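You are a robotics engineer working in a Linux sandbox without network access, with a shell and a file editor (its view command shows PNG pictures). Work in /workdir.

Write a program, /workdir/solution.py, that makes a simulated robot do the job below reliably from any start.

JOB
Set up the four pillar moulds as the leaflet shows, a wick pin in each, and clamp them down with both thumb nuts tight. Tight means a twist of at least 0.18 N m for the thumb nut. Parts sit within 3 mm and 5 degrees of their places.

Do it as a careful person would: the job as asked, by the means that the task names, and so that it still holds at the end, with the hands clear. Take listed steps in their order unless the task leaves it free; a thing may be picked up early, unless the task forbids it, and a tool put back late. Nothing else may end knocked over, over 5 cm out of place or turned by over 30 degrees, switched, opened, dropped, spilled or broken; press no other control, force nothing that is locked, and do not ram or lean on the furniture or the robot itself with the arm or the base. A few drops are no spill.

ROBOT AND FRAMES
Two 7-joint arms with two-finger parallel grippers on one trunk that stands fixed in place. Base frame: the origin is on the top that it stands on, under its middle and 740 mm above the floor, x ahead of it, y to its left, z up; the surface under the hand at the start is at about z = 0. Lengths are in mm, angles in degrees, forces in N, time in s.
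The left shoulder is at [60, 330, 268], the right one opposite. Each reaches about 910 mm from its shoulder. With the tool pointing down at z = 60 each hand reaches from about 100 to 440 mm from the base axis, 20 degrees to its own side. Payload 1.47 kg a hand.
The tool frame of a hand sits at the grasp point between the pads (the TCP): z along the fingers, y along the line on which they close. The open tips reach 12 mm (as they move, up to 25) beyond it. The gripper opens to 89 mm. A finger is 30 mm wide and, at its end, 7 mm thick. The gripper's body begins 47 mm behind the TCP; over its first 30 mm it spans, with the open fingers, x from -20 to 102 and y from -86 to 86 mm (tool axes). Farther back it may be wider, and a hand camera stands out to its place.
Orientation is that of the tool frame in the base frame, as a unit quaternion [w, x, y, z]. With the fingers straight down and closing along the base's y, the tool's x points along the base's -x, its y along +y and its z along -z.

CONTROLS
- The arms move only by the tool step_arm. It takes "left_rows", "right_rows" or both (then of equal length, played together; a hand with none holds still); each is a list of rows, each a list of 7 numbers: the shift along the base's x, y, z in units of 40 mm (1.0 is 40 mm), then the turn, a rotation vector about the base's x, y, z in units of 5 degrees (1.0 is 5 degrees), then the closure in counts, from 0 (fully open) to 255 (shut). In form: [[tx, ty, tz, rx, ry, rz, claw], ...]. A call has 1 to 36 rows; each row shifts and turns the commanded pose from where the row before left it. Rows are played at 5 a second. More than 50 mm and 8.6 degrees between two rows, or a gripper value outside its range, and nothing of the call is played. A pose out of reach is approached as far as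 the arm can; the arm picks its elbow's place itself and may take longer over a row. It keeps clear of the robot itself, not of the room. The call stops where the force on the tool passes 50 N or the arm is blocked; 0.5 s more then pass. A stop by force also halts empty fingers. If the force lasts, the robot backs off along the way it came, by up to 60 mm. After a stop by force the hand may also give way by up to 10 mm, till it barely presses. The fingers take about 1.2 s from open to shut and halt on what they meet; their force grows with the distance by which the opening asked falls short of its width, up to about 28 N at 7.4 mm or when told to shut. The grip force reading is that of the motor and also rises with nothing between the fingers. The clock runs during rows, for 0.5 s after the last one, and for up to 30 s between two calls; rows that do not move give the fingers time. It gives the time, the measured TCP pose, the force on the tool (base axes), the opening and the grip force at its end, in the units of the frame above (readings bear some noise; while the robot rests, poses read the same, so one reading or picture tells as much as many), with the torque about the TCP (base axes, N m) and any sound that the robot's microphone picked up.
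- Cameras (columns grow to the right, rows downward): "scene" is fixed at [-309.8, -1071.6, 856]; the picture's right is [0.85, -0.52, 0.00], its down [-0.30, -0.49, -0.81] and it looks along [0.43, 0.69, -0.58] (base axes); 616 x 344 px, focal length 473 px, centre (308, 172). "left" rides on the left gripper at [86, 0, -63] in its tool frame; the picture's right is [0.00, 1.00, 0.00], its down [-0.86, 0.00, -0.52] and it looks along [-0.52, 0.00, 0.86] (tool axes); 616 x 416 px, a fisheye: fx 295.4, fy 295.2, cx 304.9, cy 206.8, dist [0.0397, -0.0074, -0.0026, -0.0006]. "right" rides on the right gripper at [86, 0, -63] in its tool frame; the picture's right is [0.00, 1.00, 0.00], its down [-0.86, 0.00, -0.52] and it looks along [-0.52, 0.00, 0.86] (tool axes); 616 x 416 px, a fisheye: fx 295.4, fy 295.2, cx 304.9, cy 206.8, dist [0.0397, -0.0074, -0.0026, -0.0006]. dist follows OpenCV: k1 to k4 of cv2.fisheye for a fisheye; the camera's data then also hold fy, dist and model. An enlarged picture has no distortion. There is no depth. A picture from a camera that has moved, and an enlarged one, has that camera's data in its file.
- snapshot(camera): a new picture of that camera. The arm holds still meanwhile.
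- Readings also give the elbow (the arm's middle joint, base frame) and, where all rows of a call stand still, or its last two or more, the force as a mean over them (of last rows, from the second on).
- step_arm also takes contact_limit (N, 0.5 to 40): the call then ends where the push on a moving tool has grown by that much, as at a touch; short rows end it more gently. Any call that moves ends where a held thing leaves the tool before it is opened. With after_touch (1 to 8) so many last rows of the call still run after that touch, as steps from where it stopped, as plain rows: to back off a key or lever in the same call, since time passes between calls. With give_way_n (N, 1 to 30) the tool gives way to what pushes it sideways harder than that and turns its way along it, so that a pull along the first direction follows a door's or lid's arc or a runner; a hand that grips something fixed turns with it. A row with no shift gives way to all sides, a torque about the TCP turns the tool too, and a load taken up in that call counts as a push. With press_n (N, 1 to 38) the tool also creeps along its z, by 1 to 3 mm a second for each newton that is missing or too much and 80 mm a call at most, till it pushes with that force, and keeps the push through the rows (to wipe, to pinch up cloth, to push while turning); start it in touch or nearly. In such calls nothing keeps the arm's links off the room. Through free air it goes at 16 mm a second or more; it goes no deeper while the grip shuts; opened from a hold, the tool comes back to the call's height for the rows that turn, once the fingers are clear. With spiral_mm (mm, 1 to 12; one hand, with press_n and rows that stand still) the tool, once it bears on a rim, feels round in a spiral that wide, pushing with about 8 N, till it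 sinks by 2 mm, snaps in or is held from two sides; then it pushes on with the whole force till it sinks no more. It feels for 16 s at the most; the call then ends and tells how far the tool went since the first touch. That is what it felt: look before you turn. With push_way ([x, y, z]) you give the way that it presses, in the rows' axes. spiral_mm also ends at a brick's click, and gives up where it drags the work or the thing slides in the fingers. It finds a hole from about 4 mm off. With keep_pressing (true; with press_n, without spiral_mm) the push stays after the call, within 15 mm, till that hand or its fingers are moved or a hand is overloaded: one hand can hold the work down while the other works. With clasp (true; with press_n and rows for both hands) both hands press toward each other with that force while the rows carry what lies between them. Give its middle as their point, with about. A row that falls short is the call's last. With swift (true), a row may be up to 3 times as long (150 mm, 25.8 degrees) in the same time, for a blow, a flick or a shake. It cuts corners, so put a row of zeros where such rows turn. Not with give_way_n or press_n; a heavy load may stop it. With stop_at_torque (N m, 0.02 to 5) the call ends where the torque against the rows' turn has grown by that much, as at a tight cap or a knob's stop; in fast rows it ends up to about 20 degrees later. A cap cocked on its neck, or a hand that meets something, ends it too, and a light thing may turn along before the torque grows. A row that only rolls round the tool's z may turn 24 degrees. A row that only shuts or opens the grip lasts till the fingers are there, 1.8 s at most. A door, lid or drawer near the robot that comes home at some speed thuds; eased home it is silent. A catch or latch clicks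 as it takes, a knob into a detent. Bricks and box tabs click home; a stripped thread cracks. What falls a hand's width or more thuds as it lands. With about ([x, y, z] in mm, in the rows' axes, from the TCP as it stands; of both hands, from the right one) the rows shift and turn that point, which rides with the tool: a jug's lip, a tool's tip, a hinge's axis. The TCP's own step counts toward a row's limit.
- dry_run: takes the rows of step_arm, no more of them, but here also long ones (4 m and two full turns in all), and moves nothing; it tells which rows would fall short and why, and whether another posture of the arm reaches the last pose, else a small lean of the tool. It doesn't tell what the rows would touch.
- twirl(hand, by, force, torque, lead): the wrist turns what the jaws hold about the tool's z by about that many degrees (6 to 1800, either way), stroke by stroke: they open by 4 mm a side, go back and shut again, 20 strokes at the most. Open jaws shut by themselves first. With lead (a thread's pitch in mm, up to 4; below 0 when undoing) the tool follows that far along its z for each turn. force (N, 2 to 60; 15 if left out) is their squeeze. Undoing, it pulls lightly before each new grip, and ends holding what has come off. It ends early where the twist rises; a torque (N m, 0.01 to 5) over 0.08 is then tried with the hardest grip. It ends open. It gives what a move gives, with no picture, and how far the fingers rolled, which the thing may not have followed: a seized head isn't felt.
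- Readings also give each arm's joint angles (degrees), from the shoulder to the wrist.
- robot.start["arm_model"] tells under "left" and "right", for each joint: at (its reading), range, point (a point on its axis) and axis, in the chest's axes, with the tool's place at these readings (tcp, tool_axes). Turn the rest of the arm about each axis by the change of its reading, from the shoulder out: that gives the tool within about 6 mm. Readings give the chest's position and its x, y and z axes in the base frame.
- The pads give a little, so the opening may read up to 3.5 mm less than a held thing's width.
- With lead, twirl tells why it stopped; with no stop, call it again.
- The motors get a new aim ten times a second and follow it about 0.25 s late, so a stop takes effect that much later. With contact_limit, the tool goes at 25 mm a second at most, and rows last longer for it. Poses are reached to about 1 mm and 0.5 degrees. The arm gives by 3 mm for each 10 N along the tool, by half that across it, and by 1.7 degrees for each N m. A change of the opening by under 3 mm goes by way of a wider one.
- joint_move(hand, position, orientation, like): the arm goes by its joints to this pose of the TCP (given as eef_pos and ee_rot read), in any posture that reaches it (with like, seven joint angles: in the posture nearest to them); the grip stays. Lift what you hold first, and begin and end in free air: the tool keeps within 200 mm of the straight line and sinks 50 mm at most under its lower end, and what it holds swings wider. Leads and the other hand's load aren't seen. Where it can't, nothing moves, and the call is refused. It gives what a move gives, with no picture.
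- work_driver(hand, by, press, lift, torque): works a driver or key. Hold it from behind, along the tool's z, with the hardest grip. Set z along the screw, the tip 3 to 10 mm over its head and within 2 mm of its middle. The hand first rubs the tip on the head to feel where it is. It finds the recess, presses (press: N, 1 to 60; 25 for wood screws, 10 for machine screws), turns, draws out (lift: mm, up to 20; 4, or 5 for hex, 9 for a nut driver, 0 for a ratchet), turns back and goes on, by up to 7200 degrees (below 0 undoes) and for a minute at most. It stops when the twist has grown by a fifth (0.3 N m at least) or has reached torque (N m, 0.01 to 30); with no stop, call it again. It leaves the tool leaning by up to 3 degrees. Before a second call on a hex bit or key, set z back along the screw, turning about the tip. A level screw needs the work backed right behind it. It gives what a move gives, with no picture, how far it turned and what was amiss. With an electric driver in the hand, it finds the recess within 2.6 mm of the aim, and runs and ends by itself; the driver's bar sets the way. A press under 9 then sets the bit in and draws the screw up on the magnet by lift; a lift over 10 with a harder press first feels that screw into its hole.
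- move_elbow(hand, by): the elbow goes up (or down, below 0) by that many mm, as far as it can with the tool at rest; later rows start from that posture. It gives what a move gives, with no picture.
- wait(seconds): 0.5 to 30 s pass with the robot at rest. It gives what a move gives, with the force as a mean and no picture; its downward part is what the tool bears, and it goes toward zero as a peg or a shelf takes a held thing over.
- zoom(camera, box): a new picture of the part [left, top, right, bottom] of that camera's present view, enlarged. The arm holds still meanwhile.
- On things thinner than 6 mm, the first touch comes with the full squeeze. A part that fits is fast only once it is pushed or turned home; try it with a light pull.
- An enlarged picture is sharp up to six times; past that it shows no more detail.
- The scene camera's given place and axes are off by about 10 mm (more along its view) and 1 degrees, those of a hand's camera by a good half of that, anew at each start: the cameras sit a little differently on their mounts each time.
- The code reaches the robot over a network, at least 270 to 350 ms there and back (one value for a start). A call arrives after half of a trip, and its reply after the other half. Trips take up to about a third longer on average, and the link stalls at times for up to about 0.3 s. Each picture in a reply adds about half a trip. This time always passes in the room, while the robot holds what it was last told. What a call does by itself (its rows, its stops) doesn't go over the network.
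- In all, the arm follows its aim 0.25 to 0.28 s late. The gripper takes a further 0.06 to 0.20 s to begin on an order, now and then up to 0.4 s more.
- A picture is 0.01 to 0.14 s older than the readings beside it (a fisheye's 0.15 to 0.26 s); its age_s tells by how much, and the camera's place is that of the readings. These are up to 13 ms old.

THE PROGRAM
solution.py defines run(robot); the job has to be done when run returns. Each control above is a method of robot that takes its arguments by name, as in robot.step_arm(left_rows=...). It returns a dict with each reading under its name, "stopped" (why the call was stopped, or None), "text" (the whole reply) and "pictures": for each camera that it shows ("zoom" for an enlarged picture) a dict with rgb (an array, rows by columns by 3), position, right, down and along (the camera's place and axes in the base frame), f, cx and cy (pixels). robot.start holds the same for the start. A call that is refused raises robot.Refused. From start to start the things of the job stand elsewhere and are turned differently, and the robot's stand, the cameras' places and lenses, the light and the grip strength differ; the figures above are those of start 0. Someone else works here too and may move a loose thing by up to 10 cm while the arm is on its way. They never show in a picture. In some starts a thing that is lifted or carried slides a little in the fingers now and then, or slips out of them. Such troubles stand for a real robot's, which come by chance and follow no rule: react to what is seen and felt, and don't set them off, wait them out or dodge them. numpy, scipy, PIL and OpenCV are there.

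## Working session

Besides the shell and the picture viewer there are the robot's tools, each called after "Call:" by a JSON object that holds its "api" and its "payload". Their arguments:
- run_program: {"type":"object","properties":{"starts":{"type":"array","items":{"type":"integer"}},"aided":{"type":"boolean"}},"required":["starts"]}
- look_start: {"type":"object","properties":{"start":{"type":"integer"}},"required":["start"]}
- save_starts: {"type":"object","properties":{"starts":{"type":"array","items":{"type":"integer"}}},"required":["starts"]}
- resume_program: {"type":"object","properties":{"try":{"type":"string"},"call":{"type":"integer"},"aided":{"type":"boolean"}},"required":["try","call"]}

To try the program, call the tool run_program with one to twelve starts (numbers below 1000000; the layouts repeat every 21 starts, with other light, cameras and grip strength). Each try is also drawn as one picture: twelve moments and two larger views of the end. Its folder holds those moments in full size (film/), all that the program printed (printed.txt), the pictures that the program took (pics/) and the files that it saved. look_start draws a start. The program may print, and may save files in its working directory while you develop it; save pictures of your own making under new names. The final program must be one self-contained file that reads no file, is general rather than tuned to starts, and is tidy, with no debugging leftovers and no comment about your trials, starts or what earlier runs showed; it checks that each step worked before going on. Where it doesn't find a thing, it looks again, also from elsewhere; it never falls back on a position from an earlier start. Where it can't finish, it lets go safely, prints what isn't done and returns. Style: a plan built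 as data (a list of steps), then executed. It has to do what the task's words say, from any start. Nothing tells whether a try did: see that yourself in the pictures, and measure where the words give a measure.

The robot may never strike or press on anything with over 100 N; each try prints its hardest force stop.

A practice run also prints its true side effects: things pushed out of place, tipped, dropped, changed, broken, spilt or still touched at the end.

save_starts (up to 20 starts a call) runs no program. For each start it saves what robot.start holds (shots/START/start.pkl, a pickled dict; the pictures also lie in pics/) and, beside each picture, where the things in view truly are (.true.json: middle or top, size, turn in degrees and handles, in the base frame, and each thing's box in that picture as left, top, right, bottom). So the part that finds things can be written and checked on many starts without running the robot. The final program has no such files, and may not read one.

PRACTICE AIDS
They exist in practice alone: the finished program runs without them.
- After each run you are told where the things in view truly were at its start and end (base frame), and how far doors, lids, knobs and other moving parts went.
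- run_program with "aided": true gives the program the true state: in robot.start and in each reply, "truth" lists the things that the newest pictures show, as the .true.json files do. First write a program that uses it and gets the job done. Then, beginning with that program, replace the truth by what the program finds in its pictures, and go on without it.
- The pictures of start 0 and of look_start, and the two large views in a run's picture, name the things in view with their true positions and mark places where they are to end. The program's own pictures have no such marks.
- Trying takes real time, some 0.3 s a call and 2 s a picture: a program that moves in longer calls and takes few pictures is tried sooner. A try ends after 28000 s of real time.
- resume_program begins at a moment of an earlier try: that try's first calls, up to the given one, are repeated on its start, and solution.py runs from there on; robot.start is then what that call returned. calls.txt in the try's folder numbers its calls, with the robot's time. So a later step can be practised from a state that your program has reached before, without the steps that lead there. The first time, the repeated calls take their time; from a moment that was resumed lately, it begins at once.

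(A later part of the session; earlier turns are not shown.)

```bash
cd /workdir; cat src/d_vision.py src/e_arm.py
```

```text
# ------------------------------------------------- pictures and edge fitting

CHANNELS = {"red": (0.45, -0.55, -0.55), "yellow": (0.15, 0.15, -1.0), "green": (-0.9, 0.5, -0.25),
            "blue": (-0.75, -0.35, 0.45), "light": (0.33, 0.34, 0.33)}
SHIFT_X, SHIFT_Y, SHIFT_Z, TURN_X, TURN_Y, TURN_Z = np.eye(6)
FLAT = [SHIFT_X, SHIFT_Y]


class Mount:
    """What is learnt about a hand's camera: how it sits (shift and turn), and its arm's offset."""

    def __init__(self):
        self.error = np.zeros(9)


class View:
    """A picture of a hand camera, with its place and the pixels that the fingers hide."""

    def __init__(self, picture, mount, opening=FULL_OPENING):
        self.mount = mount
        self.rgb = picture["rgb"]
        axes = np.column_stack([picture[name] for name in ("right", "down", "along")])
        self.given = Pose(picture["position"], Rotation.from_matrix(axes).as_matrix())
        self.focal = np.array([picture["f"], picture.get("fy", picture["f"])])
        self.centre = np.array([picture["cx"], picture["cy"]])
        self.distortion = picture.get("dist") if picture.get("model") == "fisheye" else None
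        self.opening = opening
        self.open_pixels = self.mask_hand()

    @property
    def eye(self):
        error = self.mount.error
        return (self.given @ Pose(error[:3], turn(error[3:6]))).shifted(error[6:])

    @property
    def tool(self):
        return (self.given @ CAMERA_ON_TOOL.inverse()).shifted(self.mount.error[6:])

    def project(self, points):
        eye = self.eye
        local = (points - eye.at) @ eye.axes
        if self.distortion is None:
            return self.centre + self.focal * local[..., :2] / np.maximum(local[..., 2:], 1e-3)
        radius = np.hypot(local[..., :1], local[..., 1:2]) + 1e-9
        angle = np.arctan2(radius, local[..., 2:])
        bent = angle * np.polyval([*self.distortion[::-1], 1], np.minimum(angle, 1.3) ** 2)
        return self.centre + self.focal * local[..., :2] * bent / radius

    def frame_mask(self):
        rows, columns = self.rgb.shape[:2]
        mask = np.zeros((rows, columns), np.uint8)
        mask[3:-3, 3:-3] = 1
        if self.distortion is not None:
            v, u = np.mgrid[:rows, :columns]
            mask[np.hypot(u - self.centre[0], v - self.centre[1]) > 1.07 * self.focal[0]] = 0
        return mask

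    def mask_hand(self):
        return self.blank(self.frame_mask(), finger_hulls(self.opening) + [PALM_HULL], self.tool)

    def blank(self, mask, hulls, pose, margin=1.2):
        for hull in hulls:
            grown = hull + margin * np.sign(hull - hull.mean(axis=0))
            pixels = np.clip(self.project(pose.apply(grown)), -5000, 5000).astype(np.int32)
            cv2.fillConvexPoly(mask, cv2.convexHull(pixels), 0)
        return mask

    def without(self, parts):
        """The same view with these parts blanked from it."""
        view = copy(self)
        view.open_pixels = self.open_pixels.copy()
        for part in parts:
            view.blank(view.open_pixels, part.hulls(), part.pose, 3)
        return view

    def sample(self, image, pixels, smooth=True):
        flat = np.clip(pixels, -9, 2000).astype(np.float32).reshape(len(pixels), -1, 2)
        values = cv2.remap(image, flat, None, cv2.INTER_LINEAR if smooth else cv2.INTER_NEAREST)
        return values.reshape(pixels.shape[:-1] + image.shape[2:])

    def shows(self, pixels):
        return self.sample(self.open_pixels, pixels, smooth=False) > 0


def hidden_by(blocks, eye, points):
    """Which points lie behind one of the blocks."""
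    hidden = np.zeros(len(points), bool)
    ray = eye - points
    for block in blocks:
        low, high = ((level - points[:, 2]) / np.maximum(ray[:, 2], 1e-3) for level in (block.bottom, block.top))
        nearest = np.sum((block.at - points)[:, :2] * ray[:, :2], axis=1) / (np.sum(ray[:, :2] ** 2, axis=1) + 1e-9)
        for share in (np.clip(nearest, low, high), high):
            hidden |= (high > 0.005) & (block.beside(points + np.clip(share, 0.005, 1)[:, None] * ray) < 0)
    return hidden


class Scan:
    """The edge strength along short lines across a shape's edges, as one view shows them."""

    def __init__(self, view, shape, pose, reach, blocks=()):
        self.view, eye = view, view.eye
        points, tangents, outward, signs = shape.seen_from(
            pose.inverse().apply(eye.at), np.linalg.norm(eye.at - pose.at) < 0.45 * view.focal[0])
        world = pose.apply(points)
        pixels = view.project(world)
        keep = view.shows(pixels) & ~hidden_by(blocks, eye.at, world) if len(points) else np.zeros(0, bool)
        self.count = int(keep.sum())
        self.share = self.count / max(len(points), 1)
        if self.count < 8:
            self.count = 0
            return
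        self.points, world, self.pixels, signs = points[keep], world[keep], pixels[keep], signs[keep]
        along = unit(view.project(world + 0.1 * tangents[keep] @ pose.axes.T) - self.pixels)
        across = along[:, ::-1] * [1, -1]
        out = view.project(world + 0.1 * outward[keep] @ pose.axes.T) - self.pixels
        self.across = across * np.where(np.sum(across * out, axis=1) < 0, -1, 1)[:, None]
        self.scale = float(np.median(np.linalg.norm(world - eye.at, axis=1)) / view.focal[0])    # mm a pixel
        steps = int(2 * reach / self.scale) + 8
        self.offsets = np.arange(-steps, steps + 1) * 0.5
        lines = self.pixels[:, None] + self.offsets[:, None] * self.across[:, None]
        width = np.clip(0.5 / self.scale, 0.7, 2.5)
        rgb = np.mean([view.sample(view.rgb, lines + side * width * along[:, None]) for side in (-1, 0, 1)], axis=0)
        blur = np.clip(0.35 / self.scale, 1.3, 3.0)
        slope = ndimage.gaussian_filter1d(rgb, blur, axis=1, order=1, mode="nearest") * blur
        if shape.channel == "grey":
            strength = np.sqrt(np.mean(slope ** 2, axis=2))
        else:
            slope = slope @ CHANNELS[shape.channel]
            strength = np.where(signs[:, None] == 0, np.abs(slope), np.maximum(-signs[:, None] * slope, 0))
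        self.strength = strength / (0.012 * (rgb.mean(axis=(1, 2))[:, None] + 40)) * view.shows(lines)

    def misfit(self, pose, found):
        """Distances (mm) from the shape's edges at this pose to the found ones."""
        moved = self.view.project(pose.apply(self.points)) - self.pixels
        return (np.sum(moved * self.across, axis=1) - found) * self.scale

    def gradient(self, pose, freedoms):
        return np.column_stack([self.misfit(pose.nudged(0.1 * freedom), 0) / 0.1 for freedom in freedoms])

    def votes(self, shifts, coarseness):
        """Summed support for each row of edge shifts (mm)."""
        support = self.strength / (self.strength + 2.5)
        support = ndimage.maximum_filter1d(support, 1 + 2 * int(coarseness / self.scale), axis=1)
        column = np.rint(2 * shifts / self.scale).astype(int) + len(self.offsets) // 2
        return support[np.arange(self.count), np.clip(column, 0, len(self.offsets) - 1)].sum(axis=1)

    def peaks(self, spread):
        """Offset (pixels) and weight of the clearest edge near each point."""
        middle = self.strength[:, 1:-1]
        is_peak = (middle >= self.strength[:, :-2]) & (middle > self.strength[:, 2:])
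        nearness = np.exp(-0.5 * (self.offsets[1:-1] / max(spread / self.scale, 1.2)) ** 2)
        best = np.argmax(is_peak * np.sqrt(middle) * nearness, axis=1) + 1
        left, top, right = (self.strength[np.arange(self.count), best + k] for k in (-1, 0, 1))
        found = self.offsets[best] + 0.25 * np.clip((right - left) / np.maximum(2 * top - left - right, 1e-6), -1, 1)
        return found, np.clip(top - 0.7, 0, 1) * is_peak[np.arange(self.count), best - 1]


@dataclass
class Fit:
    pose: Pose
    quality: float = 0.0     # share of the edges in view that were found where they belong
    points: int = 0
    scans: tuple = ()

    @property
    def share(self):
        """How much of the shape was in sight in the best of the views."""
        return max((scan.share for scan in self.scans), default=0.0)


def fit(shape, pose, views, freedoms, spans, blocks=(), guesses=1):
    """Move a shape till its edges lie on those in the views.

    `freedoms` are the ways in which it may move (rows for Pose.nudged) and `spans` how far it
    is searched along each; a span of 0 leaves that freedom to the final, local adjustment.
    With several `guesses`, that many rough matches and the given pose are followed up.
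    """
    freedoms, spans = np.array(freedoms, float), np.array(spans, float)
    size = np.abs(shape.samples[:, 0]).max()
    lever = np.linalg.norm(freedoms[:, :3], axis=1) + np.radians(np.linalg.norm(freedoms[:, 3:], axis=1)) * size

    def scans_at(reach):
        return [scan for scan in (Scan(view, shape, pose, reach, blocks) for view in views) if scan.count]

    if (spans * lever).max() > 0.6:
        scans = scans_at(np.linalg.norm(spans * lever))
        if not scans:
            return Fit(pose)
        cells = 8 if np.count_nonzero(spans) < 4 else 4
        grid = np.stack(np.meshgrid(*[np.linspace(-span, span, 2 * cells + 1 if span else 1) for span in spans]), -1)
        grid = grid.reshape(-1, len(spans))
        coarseness = (spans * lever).max() / cells
        votes = sum(scan.votes(grid @ scan.gradient(pose, freedoms).T, coarseness) for scan in scans)
        votes = votes - 1e-3 * np.abs(grid).sum(axis=1)
        fits = [fit(shape, pose, views, freedoms, spans * 0, blocks)] if guesses > 1 else []
        for _ in range(guesses):
            best = grid[np.argmax(votes)]
            votes[np.all(np.abs(grid - best) <= 0.3 * spans, axis=1)] = 0
            fits.append(fit(shape, pose.nudged(best @ freedoms), views, freedoms, spans * 0.25, blocks))
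        return max(fits, key=lambda found: found.quality - 0.01 * np.linalg.norm(found.pose.at - pose.at))
    for spread in (0.7, 0.5, 0.35, 0.25):
        scans = scans_at(1.5)
        if not scans:
            return Fit(pose)
        found = [scan.peaks(spread) for scan in scans]
        gradient = np.vstack([scan.gradient(pose, freedoms) for scan in scans])
        gap = np.concatenate([offset * scan.scale for scan, (offset, _) in zip(scans, found)])
        blur = np.concatenate([np.full(scan.count, max(spread, 0.6 * scan.scale)) for scan in scans])
        clarity = np.concatenate([weight for _, weight in found])
        change = np.zeros(len(freedoms))
        for _ in range(4):
            weight = clarity / (blur ** 2 + (gap - gradient @ change) ** 2) ** 2 * blur ** 2
            change = np.linalg.solve(gradient.T * weight @ gradient + 0.3 * np.diag(lever ** 2), gradient.T * weight @ gap)
        pose = pose.nudged(change @ freedoms)
    close = np.abs(gap - gradient @ change) < np.maximum(0.5, 1.7 * blur)
    return Fit(pose, float(np.mean(clarity * close)), len(gap), scans)


def calibrate(mounts, sightings):
    """Adjust the camera mounts and the places of upright parts together.

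    `sightings` pairs each part with the scans in which it was found.
    """
    rows = [(index, scan, *scan.peaks(max(0.5, 1.2 * scan.scale)))
            for index, (_, scans) in enumerate(sightings) for scan in scans]
    prior = np.tile([4, 4, 8, 0.6, 0.6, 0.6, 0.5, 0.5, 0.5], len(mounts))
    starts = [part.pose for part, _ in sightings]

    def unpack(values):
        for mount, error in zip(mounts, values[:len(prior)].reshape(-1, 9)):
            mount.error = error.copy()
        return [start.shifted([*shift, 0]) for start, shift in zip(starts, values[len(prior):].reshape(-1, 2))]

    def misfit(values):
        poses = unpack(values)
        gaps = [scan.misfit(poses[index], found) * clarity / (0.25 + 0.4 * scan.scale)
                for index, scan, found, clarity in rows]
        gaps = np.concatenate(gaps)
        return np.concatenate([0.3 * np.sign(gaps) * np.sqrt(np.log1p(gaps ** 2)), values[:len(prior)] / prior,
                               values[len(prior):] / 20])

    first = np.concatenate([mount.error for mount in mounts] + [np.zeros(2 * len(sightings))])
    solution = least_squares(lambda step: misfit(first + step - 1), np.ones(len(first)), diff_step=1e-3, max_nfev=8)
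    for (part, _), pose in zip(sightings, unpack(first + solution.x - 1)):
        part.pose = pose


# ------------------------------------------------------------------ the arms

SIDES = ("left", "right")
OTHER = {"left": "right", "right": "left"}
SHOULDER = {"left": np.array([60.0, 330, 268]), "right": np.array([60.0, -330, 268])}
JOINT_SIGNS = {"left": np.array([-1, 1, -1, 1, -1, 1, -1]), "right": np.ones(7)}
JOINT_RANGES = np.array([[-175, 175], [-116, 118], [-175, 175], [-3, 181], [-175, 175], [-95, 178], [-175, 175]])
BRACKET = Block(np.array([-38.0, 0, 0]), 5, 109, (108, 23), bottom=88)       # on the mast; it juts out over the table
ROBOT_BLOCKS = [Block(np.zeros(3), 52, 48), Block(np.zeros(3), 8, 88, (28, 28)), BRACKET,       # the mast
                Block(np.array([-22.0, 0, 0]), 17, 220, (18, 0)),
                *(Block(at, radius, top) for at in SHOULDER.values() for radius, top in ((64, 16), (48, 330)))]     # the columns
UPPER_ARM, FOREARM, WRIST = np.array([52.5, 0, 293]), np.array([-77.5, 0, 342.5]), np.array([-76, 0, 246.8])
CLAW_STEP = 0.349        # mm of opening for each count of closure


class Trouble(Exception):
    """A step did not go as it should have."""


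class Stuck(Exception):
    """The job cannot go on."""


def side_for(point):
    """The side of the arm that is nearer to a point."""
    return "left" if point[1] > 0 else "right"


def tool_pose(at, yaw, tilt=0.0):
    """The tool pointing down; at yaw 0 its camera is on the robot's side, and a tilt lifts the camera."""
    return Pose(at, turn_z(yaw) @ turn_y(tilt) @ POINTING_DOWN)


@dataclass
class Posture:
    joints: np.ndarray
    strain: float
    elbow_height: float


def posture(side, pose):
    """The easiest elbow-up posture for a tool pose, or None."""
    def about(axis, angles):
        return Rotation.from_rotvec(np.outer(angles, np.eye(3)[axis])).as_matrix()

    def dot(a, b):
        return np.sum(a * b, axis=1, keepdims=True)

    def frame(first, second):
        return np.stack([first, second, np.cross(first, second)], axis=2)

    roll = np.radians(np.tile(np.arange(-168, 169, 3.0), 2))
    branch = np.repeat([1, -1], len(roll) // 2)[:, None]
    hand = pose.axes @ np.diag([-1, -1, 1]) @ about(2, -roll)
    wrist = pose.at - hand @ WRIST - SHOULDER[side]
    bend = (dot(wrist, wrist)[:, 0] - UPPER_ARM @ UPPER_ARM - FOREARM @ FOREARM) \
        / (2 * np.linalg.norm(UPPER_ARM) * np.linalg.norm(FOREARM))
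    elbow = np.arccos(np.clip(bend, -1, 1)) + np.arctan2(*UPPER_ARM[::2]) - np.arctan2(*FOREARM[::2])
    forearm = about(1, elbow)
    line, own_line = unit(wrist), unit(UPPER_ARM + forearm @ FOREARM)
    own_side = forearm[:, :, 2] - dot(forearm[:, :, 2], own_line) * own_line
    pitch_axis = hand[:, :, 1] - dot(hand[:, :, 1], line) * line
    swing = -dot(forearm[:, :, 2], own_line) * dot(hand[:, :, 1], line) \
        / np.sqrt(dot(own_side, own_side) * dot(pitch_axis, pitch_axis) + 1e-12)
    sideways = np.clip(swing, -1, 1) * unit(pitch_axis) \
        + branch * np.sqrt(np.clip(1 - swing ** 2, 0, 1)) * np.cross(line, unit(pitch_axis))
    upper = frame(line, sideways) @ frame(own_line, unit(own_side)).transpose(0, 2, 1)
    rest = (upper @ forearm).transpose(0, 2, 1) @ hand
    way = np.where(upper[:, 2, 0] > 0, -1, 1)
    joints = np.degrees(np.column_stack([
        np.arctan2(way * upper[:, 1, 2], way * upper[:, 0, 2]), way * np.arccos(np.clip(upper[:, 2, 2], -1, 1)),
        np.arctan2(way * upper[:, 2, 1], -way * upper[:, 2, 0]), elbow,
        np.arctan2(-rest[:, 0, 1], rest[:, 1, 1]), np.arctan2(-rest[:, 2, 0], rest[:, 2, 2]), roll]))
    usable = (np.abs(bend) < 0.995) & (np.abs(swing[:, 0]) <= 1) & ((upper @ UPPER_ARM)[:, 2] > 60) \
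        & np.all((joints > JOINT_RANGES[:, 0] + 2) & (joints < JOINT_RANGES[:, 1] - 2), axis=1)
    if not usable.any():
        return None
    size = np.abs(joints[usable])
    strain = size[:, 2] + size[:, 4] + 3 * np.maximum(size[:, 3] - 170, 0) + 2 * np.maximum(45 - size[:, 3], 0) \
        + np.maximum(size[:, 6] - 150, 0)
    best = np.flatnonzero(usable)[np.argmin(strain)]
    return Posture(joints[best] * JOINT_SIGNS[side], strain.min(), SHOULDER[side][2] + upper[best, 2] @ UPPER_ARM)


class Link:
    """The way to the robot; it keeps the newest readings."""

    def __init__(self, robot):
        self.robot, self.readings = robot, robot.start

    def call(self, control, **arguments):
        reply = getattr(self.robot, control)(**arguments)
        if "left_eef_pos" in reply:
            self.readings = reply
        return reply


class Arm:
    """One arm with its gripper and camera.  Poses are in the frame that the cameras agree on."""

    def __init__(self, link, side):
        self.link, self.side = link, side
        self.mount = Mount()
        self.claw = 0.0
        self.biases = []
        self.lens = link.readings["pictures"][side]
        self.view_of(self.lens)

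    def reading(self, name):
        return np.array(self.link.readings[f"{self.side}_{name}"], float)

    @property
    def bias(self):
        return np.mean(self.biases, axis=0) + self.mount.error[6:]

    @property
    def pose(self):
        axes = Rotation.from_quat(np.roll(self.reading("ee_rot"), -1)).as_matrix()
        return Pose(self.reading("eef_pos") + self.bias, axes)

    @property
    def opening(self):
        return float(self.reading("grip_width"))

    @property
    def sag(self):
        """How much lower the elbow is than it need be."""
        best = posture(self.side, self.pose)
        return best.elbow_height - self.reading("elbow")[2] if best else 0.0

    def is_wound_up(self, by):
        """Whether the elbow has drifted so many degrees farther round than it need be."""
        joints, best = np.abs(self.reading("joint angles")), posture(self.side, self.pose)
        return best is None or joints[0] > 140 or joints[2] > abs(best.joints[2]) + by or self.sag > 3 * by

    def lift_elbow(self):
        if self.sag > 80:
            was = self.sag
            self.link.call("move_elbow", hand=self.side, by=float(self.sag))
            log("elbow", was, self.sag, self.reading("joint angles"), self.link.readings["stopped"])

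    def view_of(self, picture):
        view = View(picture, self.mount, self.opening)
        self.biases.append(view.tool.at - self.mount.error[6:] - self.reading("eef_pos"))
        return view

    def snapshot(self):
        return self.view_of(self.link.call("snapshot", camera=self.side)["pictures"][self.side])

    def zoom(self, points):
        """An enlarged picture that takes in these points."""
        camera = (self.pose @ CAMERA_ON_TOOL).shifted(-self.mount.error[6:])
        whole = View({**self.lens, "position": camera.at, **dict(zip(("right", "down", "along"), camera.axes.T))},
                     self.mount)
        limit = np.array(whole.rgb.shape[1::-1])
        pixels = np.clip(whole.project(points), 0, limit)
        half = np.clip(np.ptp(pixels, axis=0).max() / 2 + 6, 50, limit[1] / 2)
        middle = np.clip((pixels.min(axis=0) + pixels.max(axis=0)) / 2, half, limit - half)
        box = [int(value) for value in (*(middle - half), *(middle + half))]
        return self.view_of(self.link.call("zoom", camera=self.side, box=box)["pictures"]["zoom"])

    def rows_along(self, poses, stride=42.0, swing=8.0):
        """Rows for step_arm that lead from the present pose through these poses."""
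        poses = [self.pose, *poses]
        moves = np.array([[*(b.at - a.at), *turn_between(a.axes, b.axes)] for a, b in zip(poses, poses[1:])])
        lengths = np.maximum(np.linalg.norm(moves[:, :3], axis=1) / stride, np.linalg.norm(moves[:, 3:], axis=1) / swing)
        rows = []
        for move, count in zip(moves, np.maximum(np.ceil(lengths), 1).astype(int)):
            rows += [[*(move[:3] / count / 40), *(move[3:] / count / 5), self.claw]] * count
        return [[float(value) for value in row] for row in rows]

    def play(self, rows, **options):
        """Play rows; tells why they were stopped, if they were."""
        for first in range(0, len(rows), 36):
            reply = self.link.call("step_arm", **{f"{self.side}_rows": rows[first:first + 36]}, **options)
            if reply["stopped"]:
                log("stopped", reply["stopped"], reply.get("sound"), quiet="contact_limit" in options)
                return reply["stopped"]
        return None

    def still(self, count=1, **options):
        return self.play([[0, 0, 0, 0, 0, 0, self.claw]] * count, **options)

    def move(self, *poses, stride=42.0, swing=8.0):
        """Go through free air."""
        stopped = self.play(self.rows_along(poses, stride, swing))
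        if stopped or np.linalg.norm(self.pose.at - poses[-1].at) > 8:
            log("short", self.pose.at, poses[-1].at, self.reading("joint angles"), self.link.readings["text"][-200:].replace("\n", " "))
            raise Trouble(f"the {self.side} arm did not get through ({stopped})")

    def feel(self, pose, limit, stride=4.0):
        """Go toward a pose till the tool meets something; tells whether it did."""
        return self.play(self.rows_along([pose], stride, 2.0), contact_limit=limit) is not None

    def settle(self, pose, within=0.35):
        """Take out what the last move fell short by."""
        for gain in (1.0, 0.7, 0.7):
            now = self.pose
            change = np.concatenate([pose.at - now.at, turn_between(now.axes, pose.axes)])
            if np.linalg.norm(change * [1, 1, 0.4, 1.2, 1.2, 1.2]) < within:
                return
            self.move(now.nudged(gain * change))

    def reaches(self, poses):
        """Whether the arm could go through these poses."""
        rows = self.rows_along(poses, 1000.0, 90.0)
        reply = self.link.call("dry_run", **{f"{self.side}_rows": rows})
        log("dry", len(rows), reply["text"][:300], quiet="fall short" not in reply["text"])
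        return "fall short" not in reply["text"]

    def jump(self, pose):
        """Go by the joints into the easiest posture for a pose in free air; tells whether it could."""
        best = posture(self.side, pose)
        if best is None:
            return False
        try:
            reply = self.link.call("joint_move", hand=self.side, position=(pose.at - self.bias).tolist(),
                                   orientation=np.roll(Rotation.from_matrix(pose.axes).as_quat(), 1).tolist(),
                                   like=best.joints.tolist())
        except self.link.robot.Refused:
            return False
        if reply["stopped"]:
            raise Trouble(f"the {self.side} arm did not get through ({reply['stopped']})")
        return True

    def twirl(self, degrees, **options):
        """Screw what lies between the fingers in or out; tells why that stopped early, if it did."""
        reply = self.link.call("twirl", hand=self.side, by=float(degrees), lead=float(np.sign(degrees) * PITCH), **options)
        log("twirl", degrees, reply.get("fingers rolled"), reply["stopped"], reply.get("heard"), self.pose.at, self.opening, reply["time"])
        self.aim_fingers(max(self.opening, 42))
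        return reply["stopped"]

    def aim_fingers(self, opening):
        """The opening that the next rows ask for."""
        self.claw = float(np.clip((FULL_OPENING - opening) / CLAW_STEP, 0, 255))

    def set_fingers(self, opening):
        self.aim_fingers(opening)
        self.still()
```

```bash
cd /workdir; cat src/f_survey.py
```

```text
# ------------------------------------------------------------ finding things

HUES = {"red": (2, 12), "yellow": (48, 13), "green": (135, 30), "blue": (224, 14)}     # middle and half width
CELL = 2.0
MAP_X, MAP_Y = np.arange(-120, 781, CELL), np.arange(-720, 721, CELL)
MAP = np.stack(np.broadcast_arrays(MAP_X[None], MAP_Y[:, None], 0.0), -1)
SIGHT = 420.0        # how far to the side a camera still sees well
SURE = 0.55          # the quality of a fit that can be believed


def from_above(view, image, z, stride=1):
    """A view's image drawn onto the level z of the map, and where it is seen well."""
    grid = MAP[::stride, ::stride] + UP * z
    near = np.hypot(*(grid - view.eye.at).T[:2]).T < SIGHT
    pixels = np.full((*near.shape, 2), -9.0)
    pixels[near] = view.project(grid[near])
    return view.sample(image, pixels), view.shows(pixels)


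def grey_shares(view):
    """Each pixel's shares of red, green and blue, with the colour cast of the light taken out."""
    rgb = np.float32(view.rgb) + 3
    shares = rgb / rgb.mean(axis=2, keepdims=True)
    greyish = (np.ptp(shares, axis=2) < 0.35) & (rgb[..., 1] > 70)
    return shares / np.median(shares[greyish], axis=0) if greyish.any() else shares


def tint(view, colour):
    """How clearly each pixel has this colour, from 0 to 1."""
    hue, saturation, _ = cv2.split(cv2.cvtColor(grey_shares(view), cv2.COLOR_RGB2HSV))
    middle, width = HUES[colour]
    return np.clip((saturation - 0.15) / 0.2, 0, 1) * np.clip((width - np.abs(wrap(hue - middle))) / 6 + 1, 0, 1)


def edge_field(views, z, channel):
    """The edges that the views agree on at level z, as complex numbers.

    Their angle is that of the gradient; for the grey channel it is doubled, so that the sign drops out.
    """
    total, count = 0, 0.7
    for view in views:
        value, seen = from_above(view, tint(view, channel) if channel in HUES else np.float32(view.rgb).mean(axis=2), z)
        slope = cv2.Sobel(value, -1, 1, 0) + 1j * cv2.Sobel(value, -1, 0, 1)
        size = np.abs(slope) + 1e-6
        edge = slope / (size + (1.2 if channel in HUES else cv2.blur(value, (9, 9)) / 4 + 10))
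        seen = ndimage.binary_erosion(seen)
        total = total + seen * (edge * slope / size if channel == "grey" else edge)
        count = count + seen
    return total / count


def match(edges, shape, half, yaw, blur):
    """How well a circle (half = radius) or a rectangle (half = two half sides) fits at each cell.

    Of a rectangle's long sides, the one that fits less well counts.
    """
    reach = int((np.linalg.norm(half) + 3 * blur) / CELL) + 2
    local = np.stack(np.meshgrid(*[np.arange(-reach, reach + 1) * CELL] * 2), -1) @ turn_z(yaw)[:2, :2]
    gap = np.linalg.norm(local, axis=2) - half[0] if len(half) == 1 else outside(*(np.abs(local) - half).T).T
    normal = np.gradient(gap, axis=1) + 1j * np.gradient(gap, axis=0)
    normal = normal / (np.abs(normal) + 1e-6)
    weight = np.exp(-0.5 * (gap / blur) ** 2)
    kernel = (normal ** 2 if shape.channel == "grey" else -shape.sign * normal) * weight / weight.sum()
    sides = [kernel * (local[..., 1] * sign > 0) for sign in (-1, 1)] if len(half) == 2 and half[1] < half[0] else [kernel]
    return np.min([sum(cv2.filter2D(np.float32(take(edges)), -1, np.float32(take(side)), borderType=cv2.BORDER_CONSTANT)
                       for take in (np.real, np.imag)) for side in sides], axis=0)


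def best_places(edges, shape, half, count, blur=1.6, yaws=(0,)):
    """The poses on the table at which an outline fits best."""
    score, best_yaw = np.full(edges.shape, -1, np.float32), np.zeros(edges.shape)
    for yaw in yaws:
        fitness = match(edges, shape, np.array(half), yaw, blur)
        best_yaw[fitness > score] = yaw
        score = np.maximum(score, fitness)
    keep_off = np.maximum(np.array(half * 2) * 1.3 if len(half) == 1 else (max(half[0] * 0.15, 30), half[1] * 0.15), 14) / CELL
    places = []
    for _ in range(count):
        row, column = np.unravel_index(np.argmax(score), score.shape)
        places.append(Pose(MAP[row, column], turn_z(best_yaw[row, column])))
        cv2.ellipse(score, ((int(column), int(row)), tuple(2 * keep_off), best_yaw[row, column]), -1, -1)
    return places


def nearest_views(views, pose, count=5):
    """The views that show a place best."""
    at = pose.at[None] + UP * 10
    showing = [view for view in views if view.shows(view.project(at))[0] and apart(view.eye.at, pose.at) < SIGHT]
    return sorted(showing, key=lambda view: np.linalg.norm(view.eye.at - pose.at) / view.focal[0])[:count]


def ways(pose, *names):
    """Freedoms for a fit: shifts along a pose's own axes (x, y, z) and turns about them (X, Y, Z)."""
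    return [np.roll([*pose.axes[:, "xyz".index(name.lower())], 0, 0, 0], 3 * name.isupper()) for name in names]


def turning(axis, point, pose):
    """The freedom of a pose to turn about an axis through a point."""
    return [*np.cross(np.radians(axis), pose.at - point), *axis]


def has_spokes(views, place, colour):
    """Whether the ring at a place is a cap: its three spokes make the brightness swing round it."""
    angle = np.radians(np.arange(0, 360, 5))
    circle = place.at + np.column_stack([np.cos(angle), np.sin(angle), 0 * angle]) * (RING_RADIUS[colour] + 0.5) / 2 + UP * 14
    swings = []
    for view in nearest_views(views, place, 3):
        level = np.log(view.sample(view.rgb, view.project(circle)) + 15.0)
        swings.append(np.abs(np.exp(3j * np.outer([1, 2], angle)) @ level).sum(axis=0).max() / len(angle))
    return np.median(swings or [0]) > 0.11


def is_black(views, place):
    """Whether the thing at a place is without colour, as a nut is."""
    points = place.at + np.array([[8, 0, 18], [-8, 0, 18], [0, 8, 18], [0, -8, 18]])
    colours = [view.sample(view.rgb, view.project(points)).mean(axis=0) for view in nearest_views(views, place, 3)]
    return bool(colours) and np.median([np.ptp(rgb) / (rgb.max() + 25) for rgb in colours]) < 0.24


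def has_its_colour(part, pose, views):
    """Whether a foot's or a cap's colour shows where it would be at this pose."""
    insides = [view.blank(np.ones_like(view.open_pixels), part.hulls(), pose, 0) == 0 for view in views]
    return any(tint(view, part.colour)[inside].sum() > 0.25 * inside.sum() for view, inside in zip(views, insides))


def round_places(part, views, free, floor=0.0):
    """Places on a floor where a round part may stand."""
    level, radius, count = {"tube": (90, part.radius - 1.3, 4), "pin": (3, DISC_RADIUS, 24),
                            "nut": (14, NUT_RADIUS, 10)}.get(part.kind, (14, part.radius, 3))
    places = best_places(edge_field(views, floor + level, part.shape.channel) * free, part.shape, (radius,), count)
    return [place.shifted(UP * floor) for place in places if part.kind != "nut" or is_black(views, place)]


def guesses(part, views, free):
    """Poses that a part may stand in, on the cells that are `free`, with the freedoms and spans to try them by."""
    shape = part.shape
    if part.kind == "plate":
        places = best_places(edge_field(views, 14, "light") * free, shape, PLATE_HALF, 4, 3, range(0, 180, 3))
        return [(place @ Pose(0 * UP, turn_z(flip)), ways(place, *"xyZ"), [14, 5, 2]) for place in places for flip in (0, 180)]
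    if part.kind == "bar":
        places = best_places(edge_field(views, 22, "grey") * free, shape, BAR_HALF, 5, 2.5, range(0, 180, 2))
        return [(part.centred(place.shifted(UP * (rest + 7)), turn([roll, 0, 0])), ways(place, *"xyZzY"), [12, 5, 1.5, 0, 0])
                for place in places for rest in (0, 7, 14) for roll in (0, 90)]
    places = round_places(part, views, free)
    if part.kind in RINGS:
        places = [fit(shape, place, nearest_views(views, place), FLAT, [10, 10]).pose for place in places]
        places = [place for place in places if has_spokes(views, place, part.colour) == (part.kind == "cap")]
    return [(place, FLAT, [6, 6]) for place in places]


def falls(part, views, free, floor):
    """Like `guesses`, for a round part that may have fallen onto a floor."""
    found = [(place, FLAT, [6, 6]) for place in round_places(part, views, free, floor)[:8]]
    if part.kind in ("pin", "tube"):
        level, lean, flips = (floor + 6, 96, (0, 180)) if part.kind == "pin" else (floor + part.radius, 90, (0,))
        for look in (Shape(), Shape("light", 1), Shape("light", -1)):       # any edges, or a bright or a dark stripe
            edges = edge_field(views, level, look.channel) * free
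            found += [(part.centred(place.shifted(UP * level), turn_z(flip) @ turn_y(lean)), ways(place, *"xyZz"), [16, 4, 4, 4])
                      for place in best_places(edges, look, (part.height / 2, part.radius), 4, 2, range(0, 180, 5)) for flip in flips]
    return found


def likely_poses(part, views, others, free):
    """Where a part may have got to, clear of the `others`; the likeliest first."""
    plate = next(other for other in others if other.kind == "plate")
    views = [view.without([other for other in others if other is not plate]) for view in views]
    on_plate = plate.blocks()[0].beside(MAP)
    if part.kind == "bar":
        tries = guesses(part, views, free)
    else:
        near_plate = free & (np.abs(on_plate) > 5) & (on_plate < part.height / 2)
        tries = falls(part, views, free & (on_plate > 5), 0) + falls(part, views, near_plate, plate.height)
        if part.kind == "pin":       # it may bridge other parts
            tries += falls(part, views, free, plate.height + 8)
    fits = [fit(part.shape, pose, nearest_views(views, pose), freedoms, spans) for pose, freedoms, spans in tries]
    poses = []
    for found in sorted(fits, key=lambda found: -found.quality * found.share):
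        log("likely", part, part.middle_at(found.pose), found.pose.lean, found.quality, found.share, quiet=len(poses) > 3)
        if found.quality > 0.2 and all(apart(part.middle_at(found.pose), part.middle_at(pose)) > 25 for pose in poses):
            poses.append(found.pose)
    return poses


def lie_of(part, views, blocks):
    """The fit of a part in close views of about its place, whichever way up it lies."""
    level = Pose(part.middle * [1, 1, 0], turn_z(part.pose.yaw))
    if part.kind == "bar":
        poses = [part.pose] + [part.centred(level.shifted(UP * z), turn([roll, pitch, 0]))
                               for roll in (0, 90) for z, pitch in ((7.5, 0), (21, 0), (15, 3), (15, -3))]
        poses += [fit(part.shape, pose, views, ways(level, *"xyZ"), [6, 10, 4], blocks).pose for pose in poses]
        return max((fit(part.shape, pose, views, ways(level, *"xyzZYX"), [4, 3, 3, 0, 0, 0], blocks) for pose in poses),
                   key=lambda found: found.quality)

    def attempt(pose, shift, swing):
        turns = [turning(axis, part.middle_at(pose), pose) for axis in pose.axes.T[:2]]
        return fit(part.shape, pose, views, [*FLAT, SHIFT_Z, *turns], [shift] * 3 + [swing] * 2, blocks, guesses=2)

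    def merit(found):       # the underside has fewer edges, and so fits more easily
        sunk = part.outline(found.pose)[:, 2].min() < -3
        return found.quality * min(found.share / 0.8, 1) - 0.12 * (found.pose.lean > 60 and not slender) - sunk

    slender = part.kind in ("pin", "tube")
    fits = [attempt(part.pose, 7, 0)]
    if merit(fits[0]) < 0.8:
        ends = [part.pose] if slender and part.upright else [part.pose, part.flipped(part.pose)]
        poses = ends[1:] + [end.shifted(UP * 16) for end in ends]
        if not slender:
            edge = level.shifted(UP * (part.outline(part.pose)[:, 2].min() + part.radius))
            poses += [part.centred(edge, turn_z(yaw) @ turn_y(90)) for yaw in range(0, 360, 30)]
        elif not part.upright:       # it may lean on something
            level_axis = unit(np.cross(UP, part.pose.axes[:, 2]))
            poses += [part.centred(Pose(part.middle + UP * abs(pitch) * 0.8), turn(level_axis * pitch) @ end.axes)
                      for end in ends[:1 + (part.kind == "pin")] for pitch in (-32, -16, 16, 32)]
        fits += [attempt(pose, 10, 0) for pose in poses]
        fits += [attempt(found.pose, 5, 14) for found in sorted(fits, key=merit)[-3:]]
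    return max(fits, key=merit)


def locate(parts, views, others=(), free=True):
    """Find these parts in the views, clear of the `others`; returns those that were not found."""
    blocks = [block for other in others for block in other.blocks()]
    free = free & np.all([block.beside(MAP) > 2 for block in blocks] + [np.ones(MAP.shape[:2], bool)], axis=0)
    fits = []
    for name, part in {str(part): part for part in parts}.items():
        for pose, freedoms, spans in guesses(part, views, free):
            fits.append((name, fit(part.shape, pose, nearest_views(views, pose), freedoms, spans, blocks)))
    missing, taken = list(parts), list(others)
    for name, found in sorted(fits, key=lambda item: -item[1].quality):
        part = next((part for part in missing if str(part) == name), None)
        if part and found.quality > SURE - 0.1 * (part.kind in RINGS) and not any(other.overlaps(found.pose) for other in taken):
            part.pose = found.pose
            log("found", part, found.pose.at, found.pose.lean, found.quality)
            missing.remove(part)
            taken.append(part)
    return missing


def learn_mounts(mounts, views, rings, passes):
    """Calibrate the cameras on coloured parts; each pass has a span to search and the least quality that counts."""
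    for span, least in passes:
        sightings = []
        for part in rings:
            fits = [fit(part.shape, part.pose, [view], FLAT, [span, span])
                    for view in nearest_views(views, part.pose, len(views))]
            sightings.append((part, [found.scans[0] for found in fits if found.quality > least
                                     and found.scans[0].share > 0.8 and found.scans[0].scale < 1.9]))
        calibrate(mounts, [(part, scans) for part, scans in sightings if len(scans) > 1])
    for view in views:
        view.open_pixels = view.mask_hand()


def rough_rings(views):
    """Places of the feet and caps, as far as they show before the cameras are calibrated."""
    return [Part("cap" if has_spokes(views, place, colour) else "foot", colour, place) for colour in COLOURS
            for place in best_places(edge_field(views, 12, colour), shape_of("cap", colour), (RING_RADIUS[colour],), 2, 4)]


def find_leaflet(views):
    """The pose of the middle of the leaflet's lower edge: the one on which most of its outline is found."""
    edges = edge_field(views, 0, "grey") * (MAP[..., 0] > 250) * (np.abs(MAP[..., 1]) < 330)
    lines = best_places(edges, LEAFLET_SHAPE, (0.1, LEAFLET_HALF), 16, 2, range(-20, 21, 2))
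    places = [line @ Pose([0, along, 0]) for line in lines for along in (-100, -50, 0, 50, 100)]
    fits = [fit(LEAFLET_SHAPE, place, nearest_views(views, place, 6), ways(place, *"xyZ"), [4, 30, 1]) for place in places]
    return max(fits, key=lambda found: found.quality ** 2 * found.points).pose


def clear_of_leaflet(leaflet, points):
    """How far places on the table are from the leaflet's stand and the wall behind it."""
    back, along, _ = np.moveaxis(leaflet.inverse().apply(points), -1, 0)
    return np.minimum(outside(-back, np.abs(along) - LEAFLET_HALF), leaflet.at[0] + LEAFLET_DEPTH - points[..., 0])


def bare_table(view, shaded):
    """The pixels that show nothing but table: its colour, and no edge but for soft shadows where it is `shaded`."""
    level = cv2.GaussianBlur(np.log(np.float32(view.rgb) + 25), (0, 0), 1.0)
    slope = np.hypot(cv2.Sobel(level, -1, 1, 0), cv2.Sobel(level, -1, 0, 1)).max(axis=2)
    colourful = np.ptp(cv2.blur(grey_shares(view), (3, 3)), axis=2) > 0.3
    smooth = view.open_pixels * ((slope < np.where(shaded, 0.5, 0.2)) & ~colourful)
    smooth = cv2.morphologyEx(smooth, cv2.MORPH_OPEN, np.ones((3, 3)))
    _, labels, stats, _ = cv2.connectedComponentsWithStats(smooth, connectivity=4)
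    return np.uint8(smooth & (stats[:, cv2.CC_STAT_AREA] > 6000)[labels])


class Clutter:
    """The room that other things may take up: all that no camera has seen past onto the bare table."""

    STRIDE, LEVEL, LEVELS = 2, 12.0, 26

    def __init__(self):
        self.map = MAP[::self.STRIDE, ::self.STRIDE]
        self.ground = (self.map[..., 0] > 0) & np.all([block.beside(self.map) > 22 for block in ROBOT_BLOCKS], axis=0)
        self.counts = np.zeros((self.LEVELS, 3, *self.ground.shape), np.int16)
        self.solid = self.distances = None

    def carve(self, views, parts, leaflet):
        """Count how often each cell is seen against something unknown, the bare table and something known."""
        for view in views:
            rest = view.blank(np.ones_like(view.open_pixels), [LEAFLET_SHAPE.samples[:, 0]], leaflet, 4)
            lit = np.ones_like(rest)
            for part in parts:
                view.blank(rest, part.hulls(), part.pose, 5)
                view.blank(lit, [hull * [1, 1, 0] for hull in part.hulls()], part.pose, 30)
            picture = np.uint8(np.where(rest, bare_table(view, lit == 0), 2))
            for level, counts in enumerate(self.counts):
                image, shown = from_above(view, picture, level * self.LEVEL, self.STRIDE)
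                counts += shown & (image == np.arange(3)[:, None, None])
        self.forget([])

    def forget(self, blocks):
        """Clear the cells on which these blocks stand."""
        for block in blocks:
            self.ground &= block.beside(self.map) > 8
        blocked, bare, known = self.counts.transpose(1, 0, 2, 3)
        solid = (bare < np.clip((bare + blocked) / 3, 1, 2)) & ((blocked > 0) | (known == 0))
        solid[0] = ndimage.binary_opening(solid[0] & self.ground, np.ones((3, 3)))
        self.solid = np.pad(np.logical_and.accumulate(solid), ((0, 3), (0, 0), (0, 0)))
        self.distances = ndimage.distance_transform_edt(~self.solid, (self.LEVEL, *[CELL * self.STRIDE] * 2))

    def under(self, values, points):
        """The values that a map like its own has under these points."""
        cells = (points - self.map[0, 0]) / (CELL * self.STRIDE)
        return ndimage.map_coordinates(values, cells.T[1::-1], order=0, mode="nearest")

    def distance(self, points):
        cells = (points - self.map[0, 0]) / [CELL * self.STRIDE, CELL * self.STRIDE, self.LEVEL]
        return ndimage.map_coordinates(self.distances, np.moveaxis(cells, -1, 0)[::-1], order=1, mode="nearest")
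```

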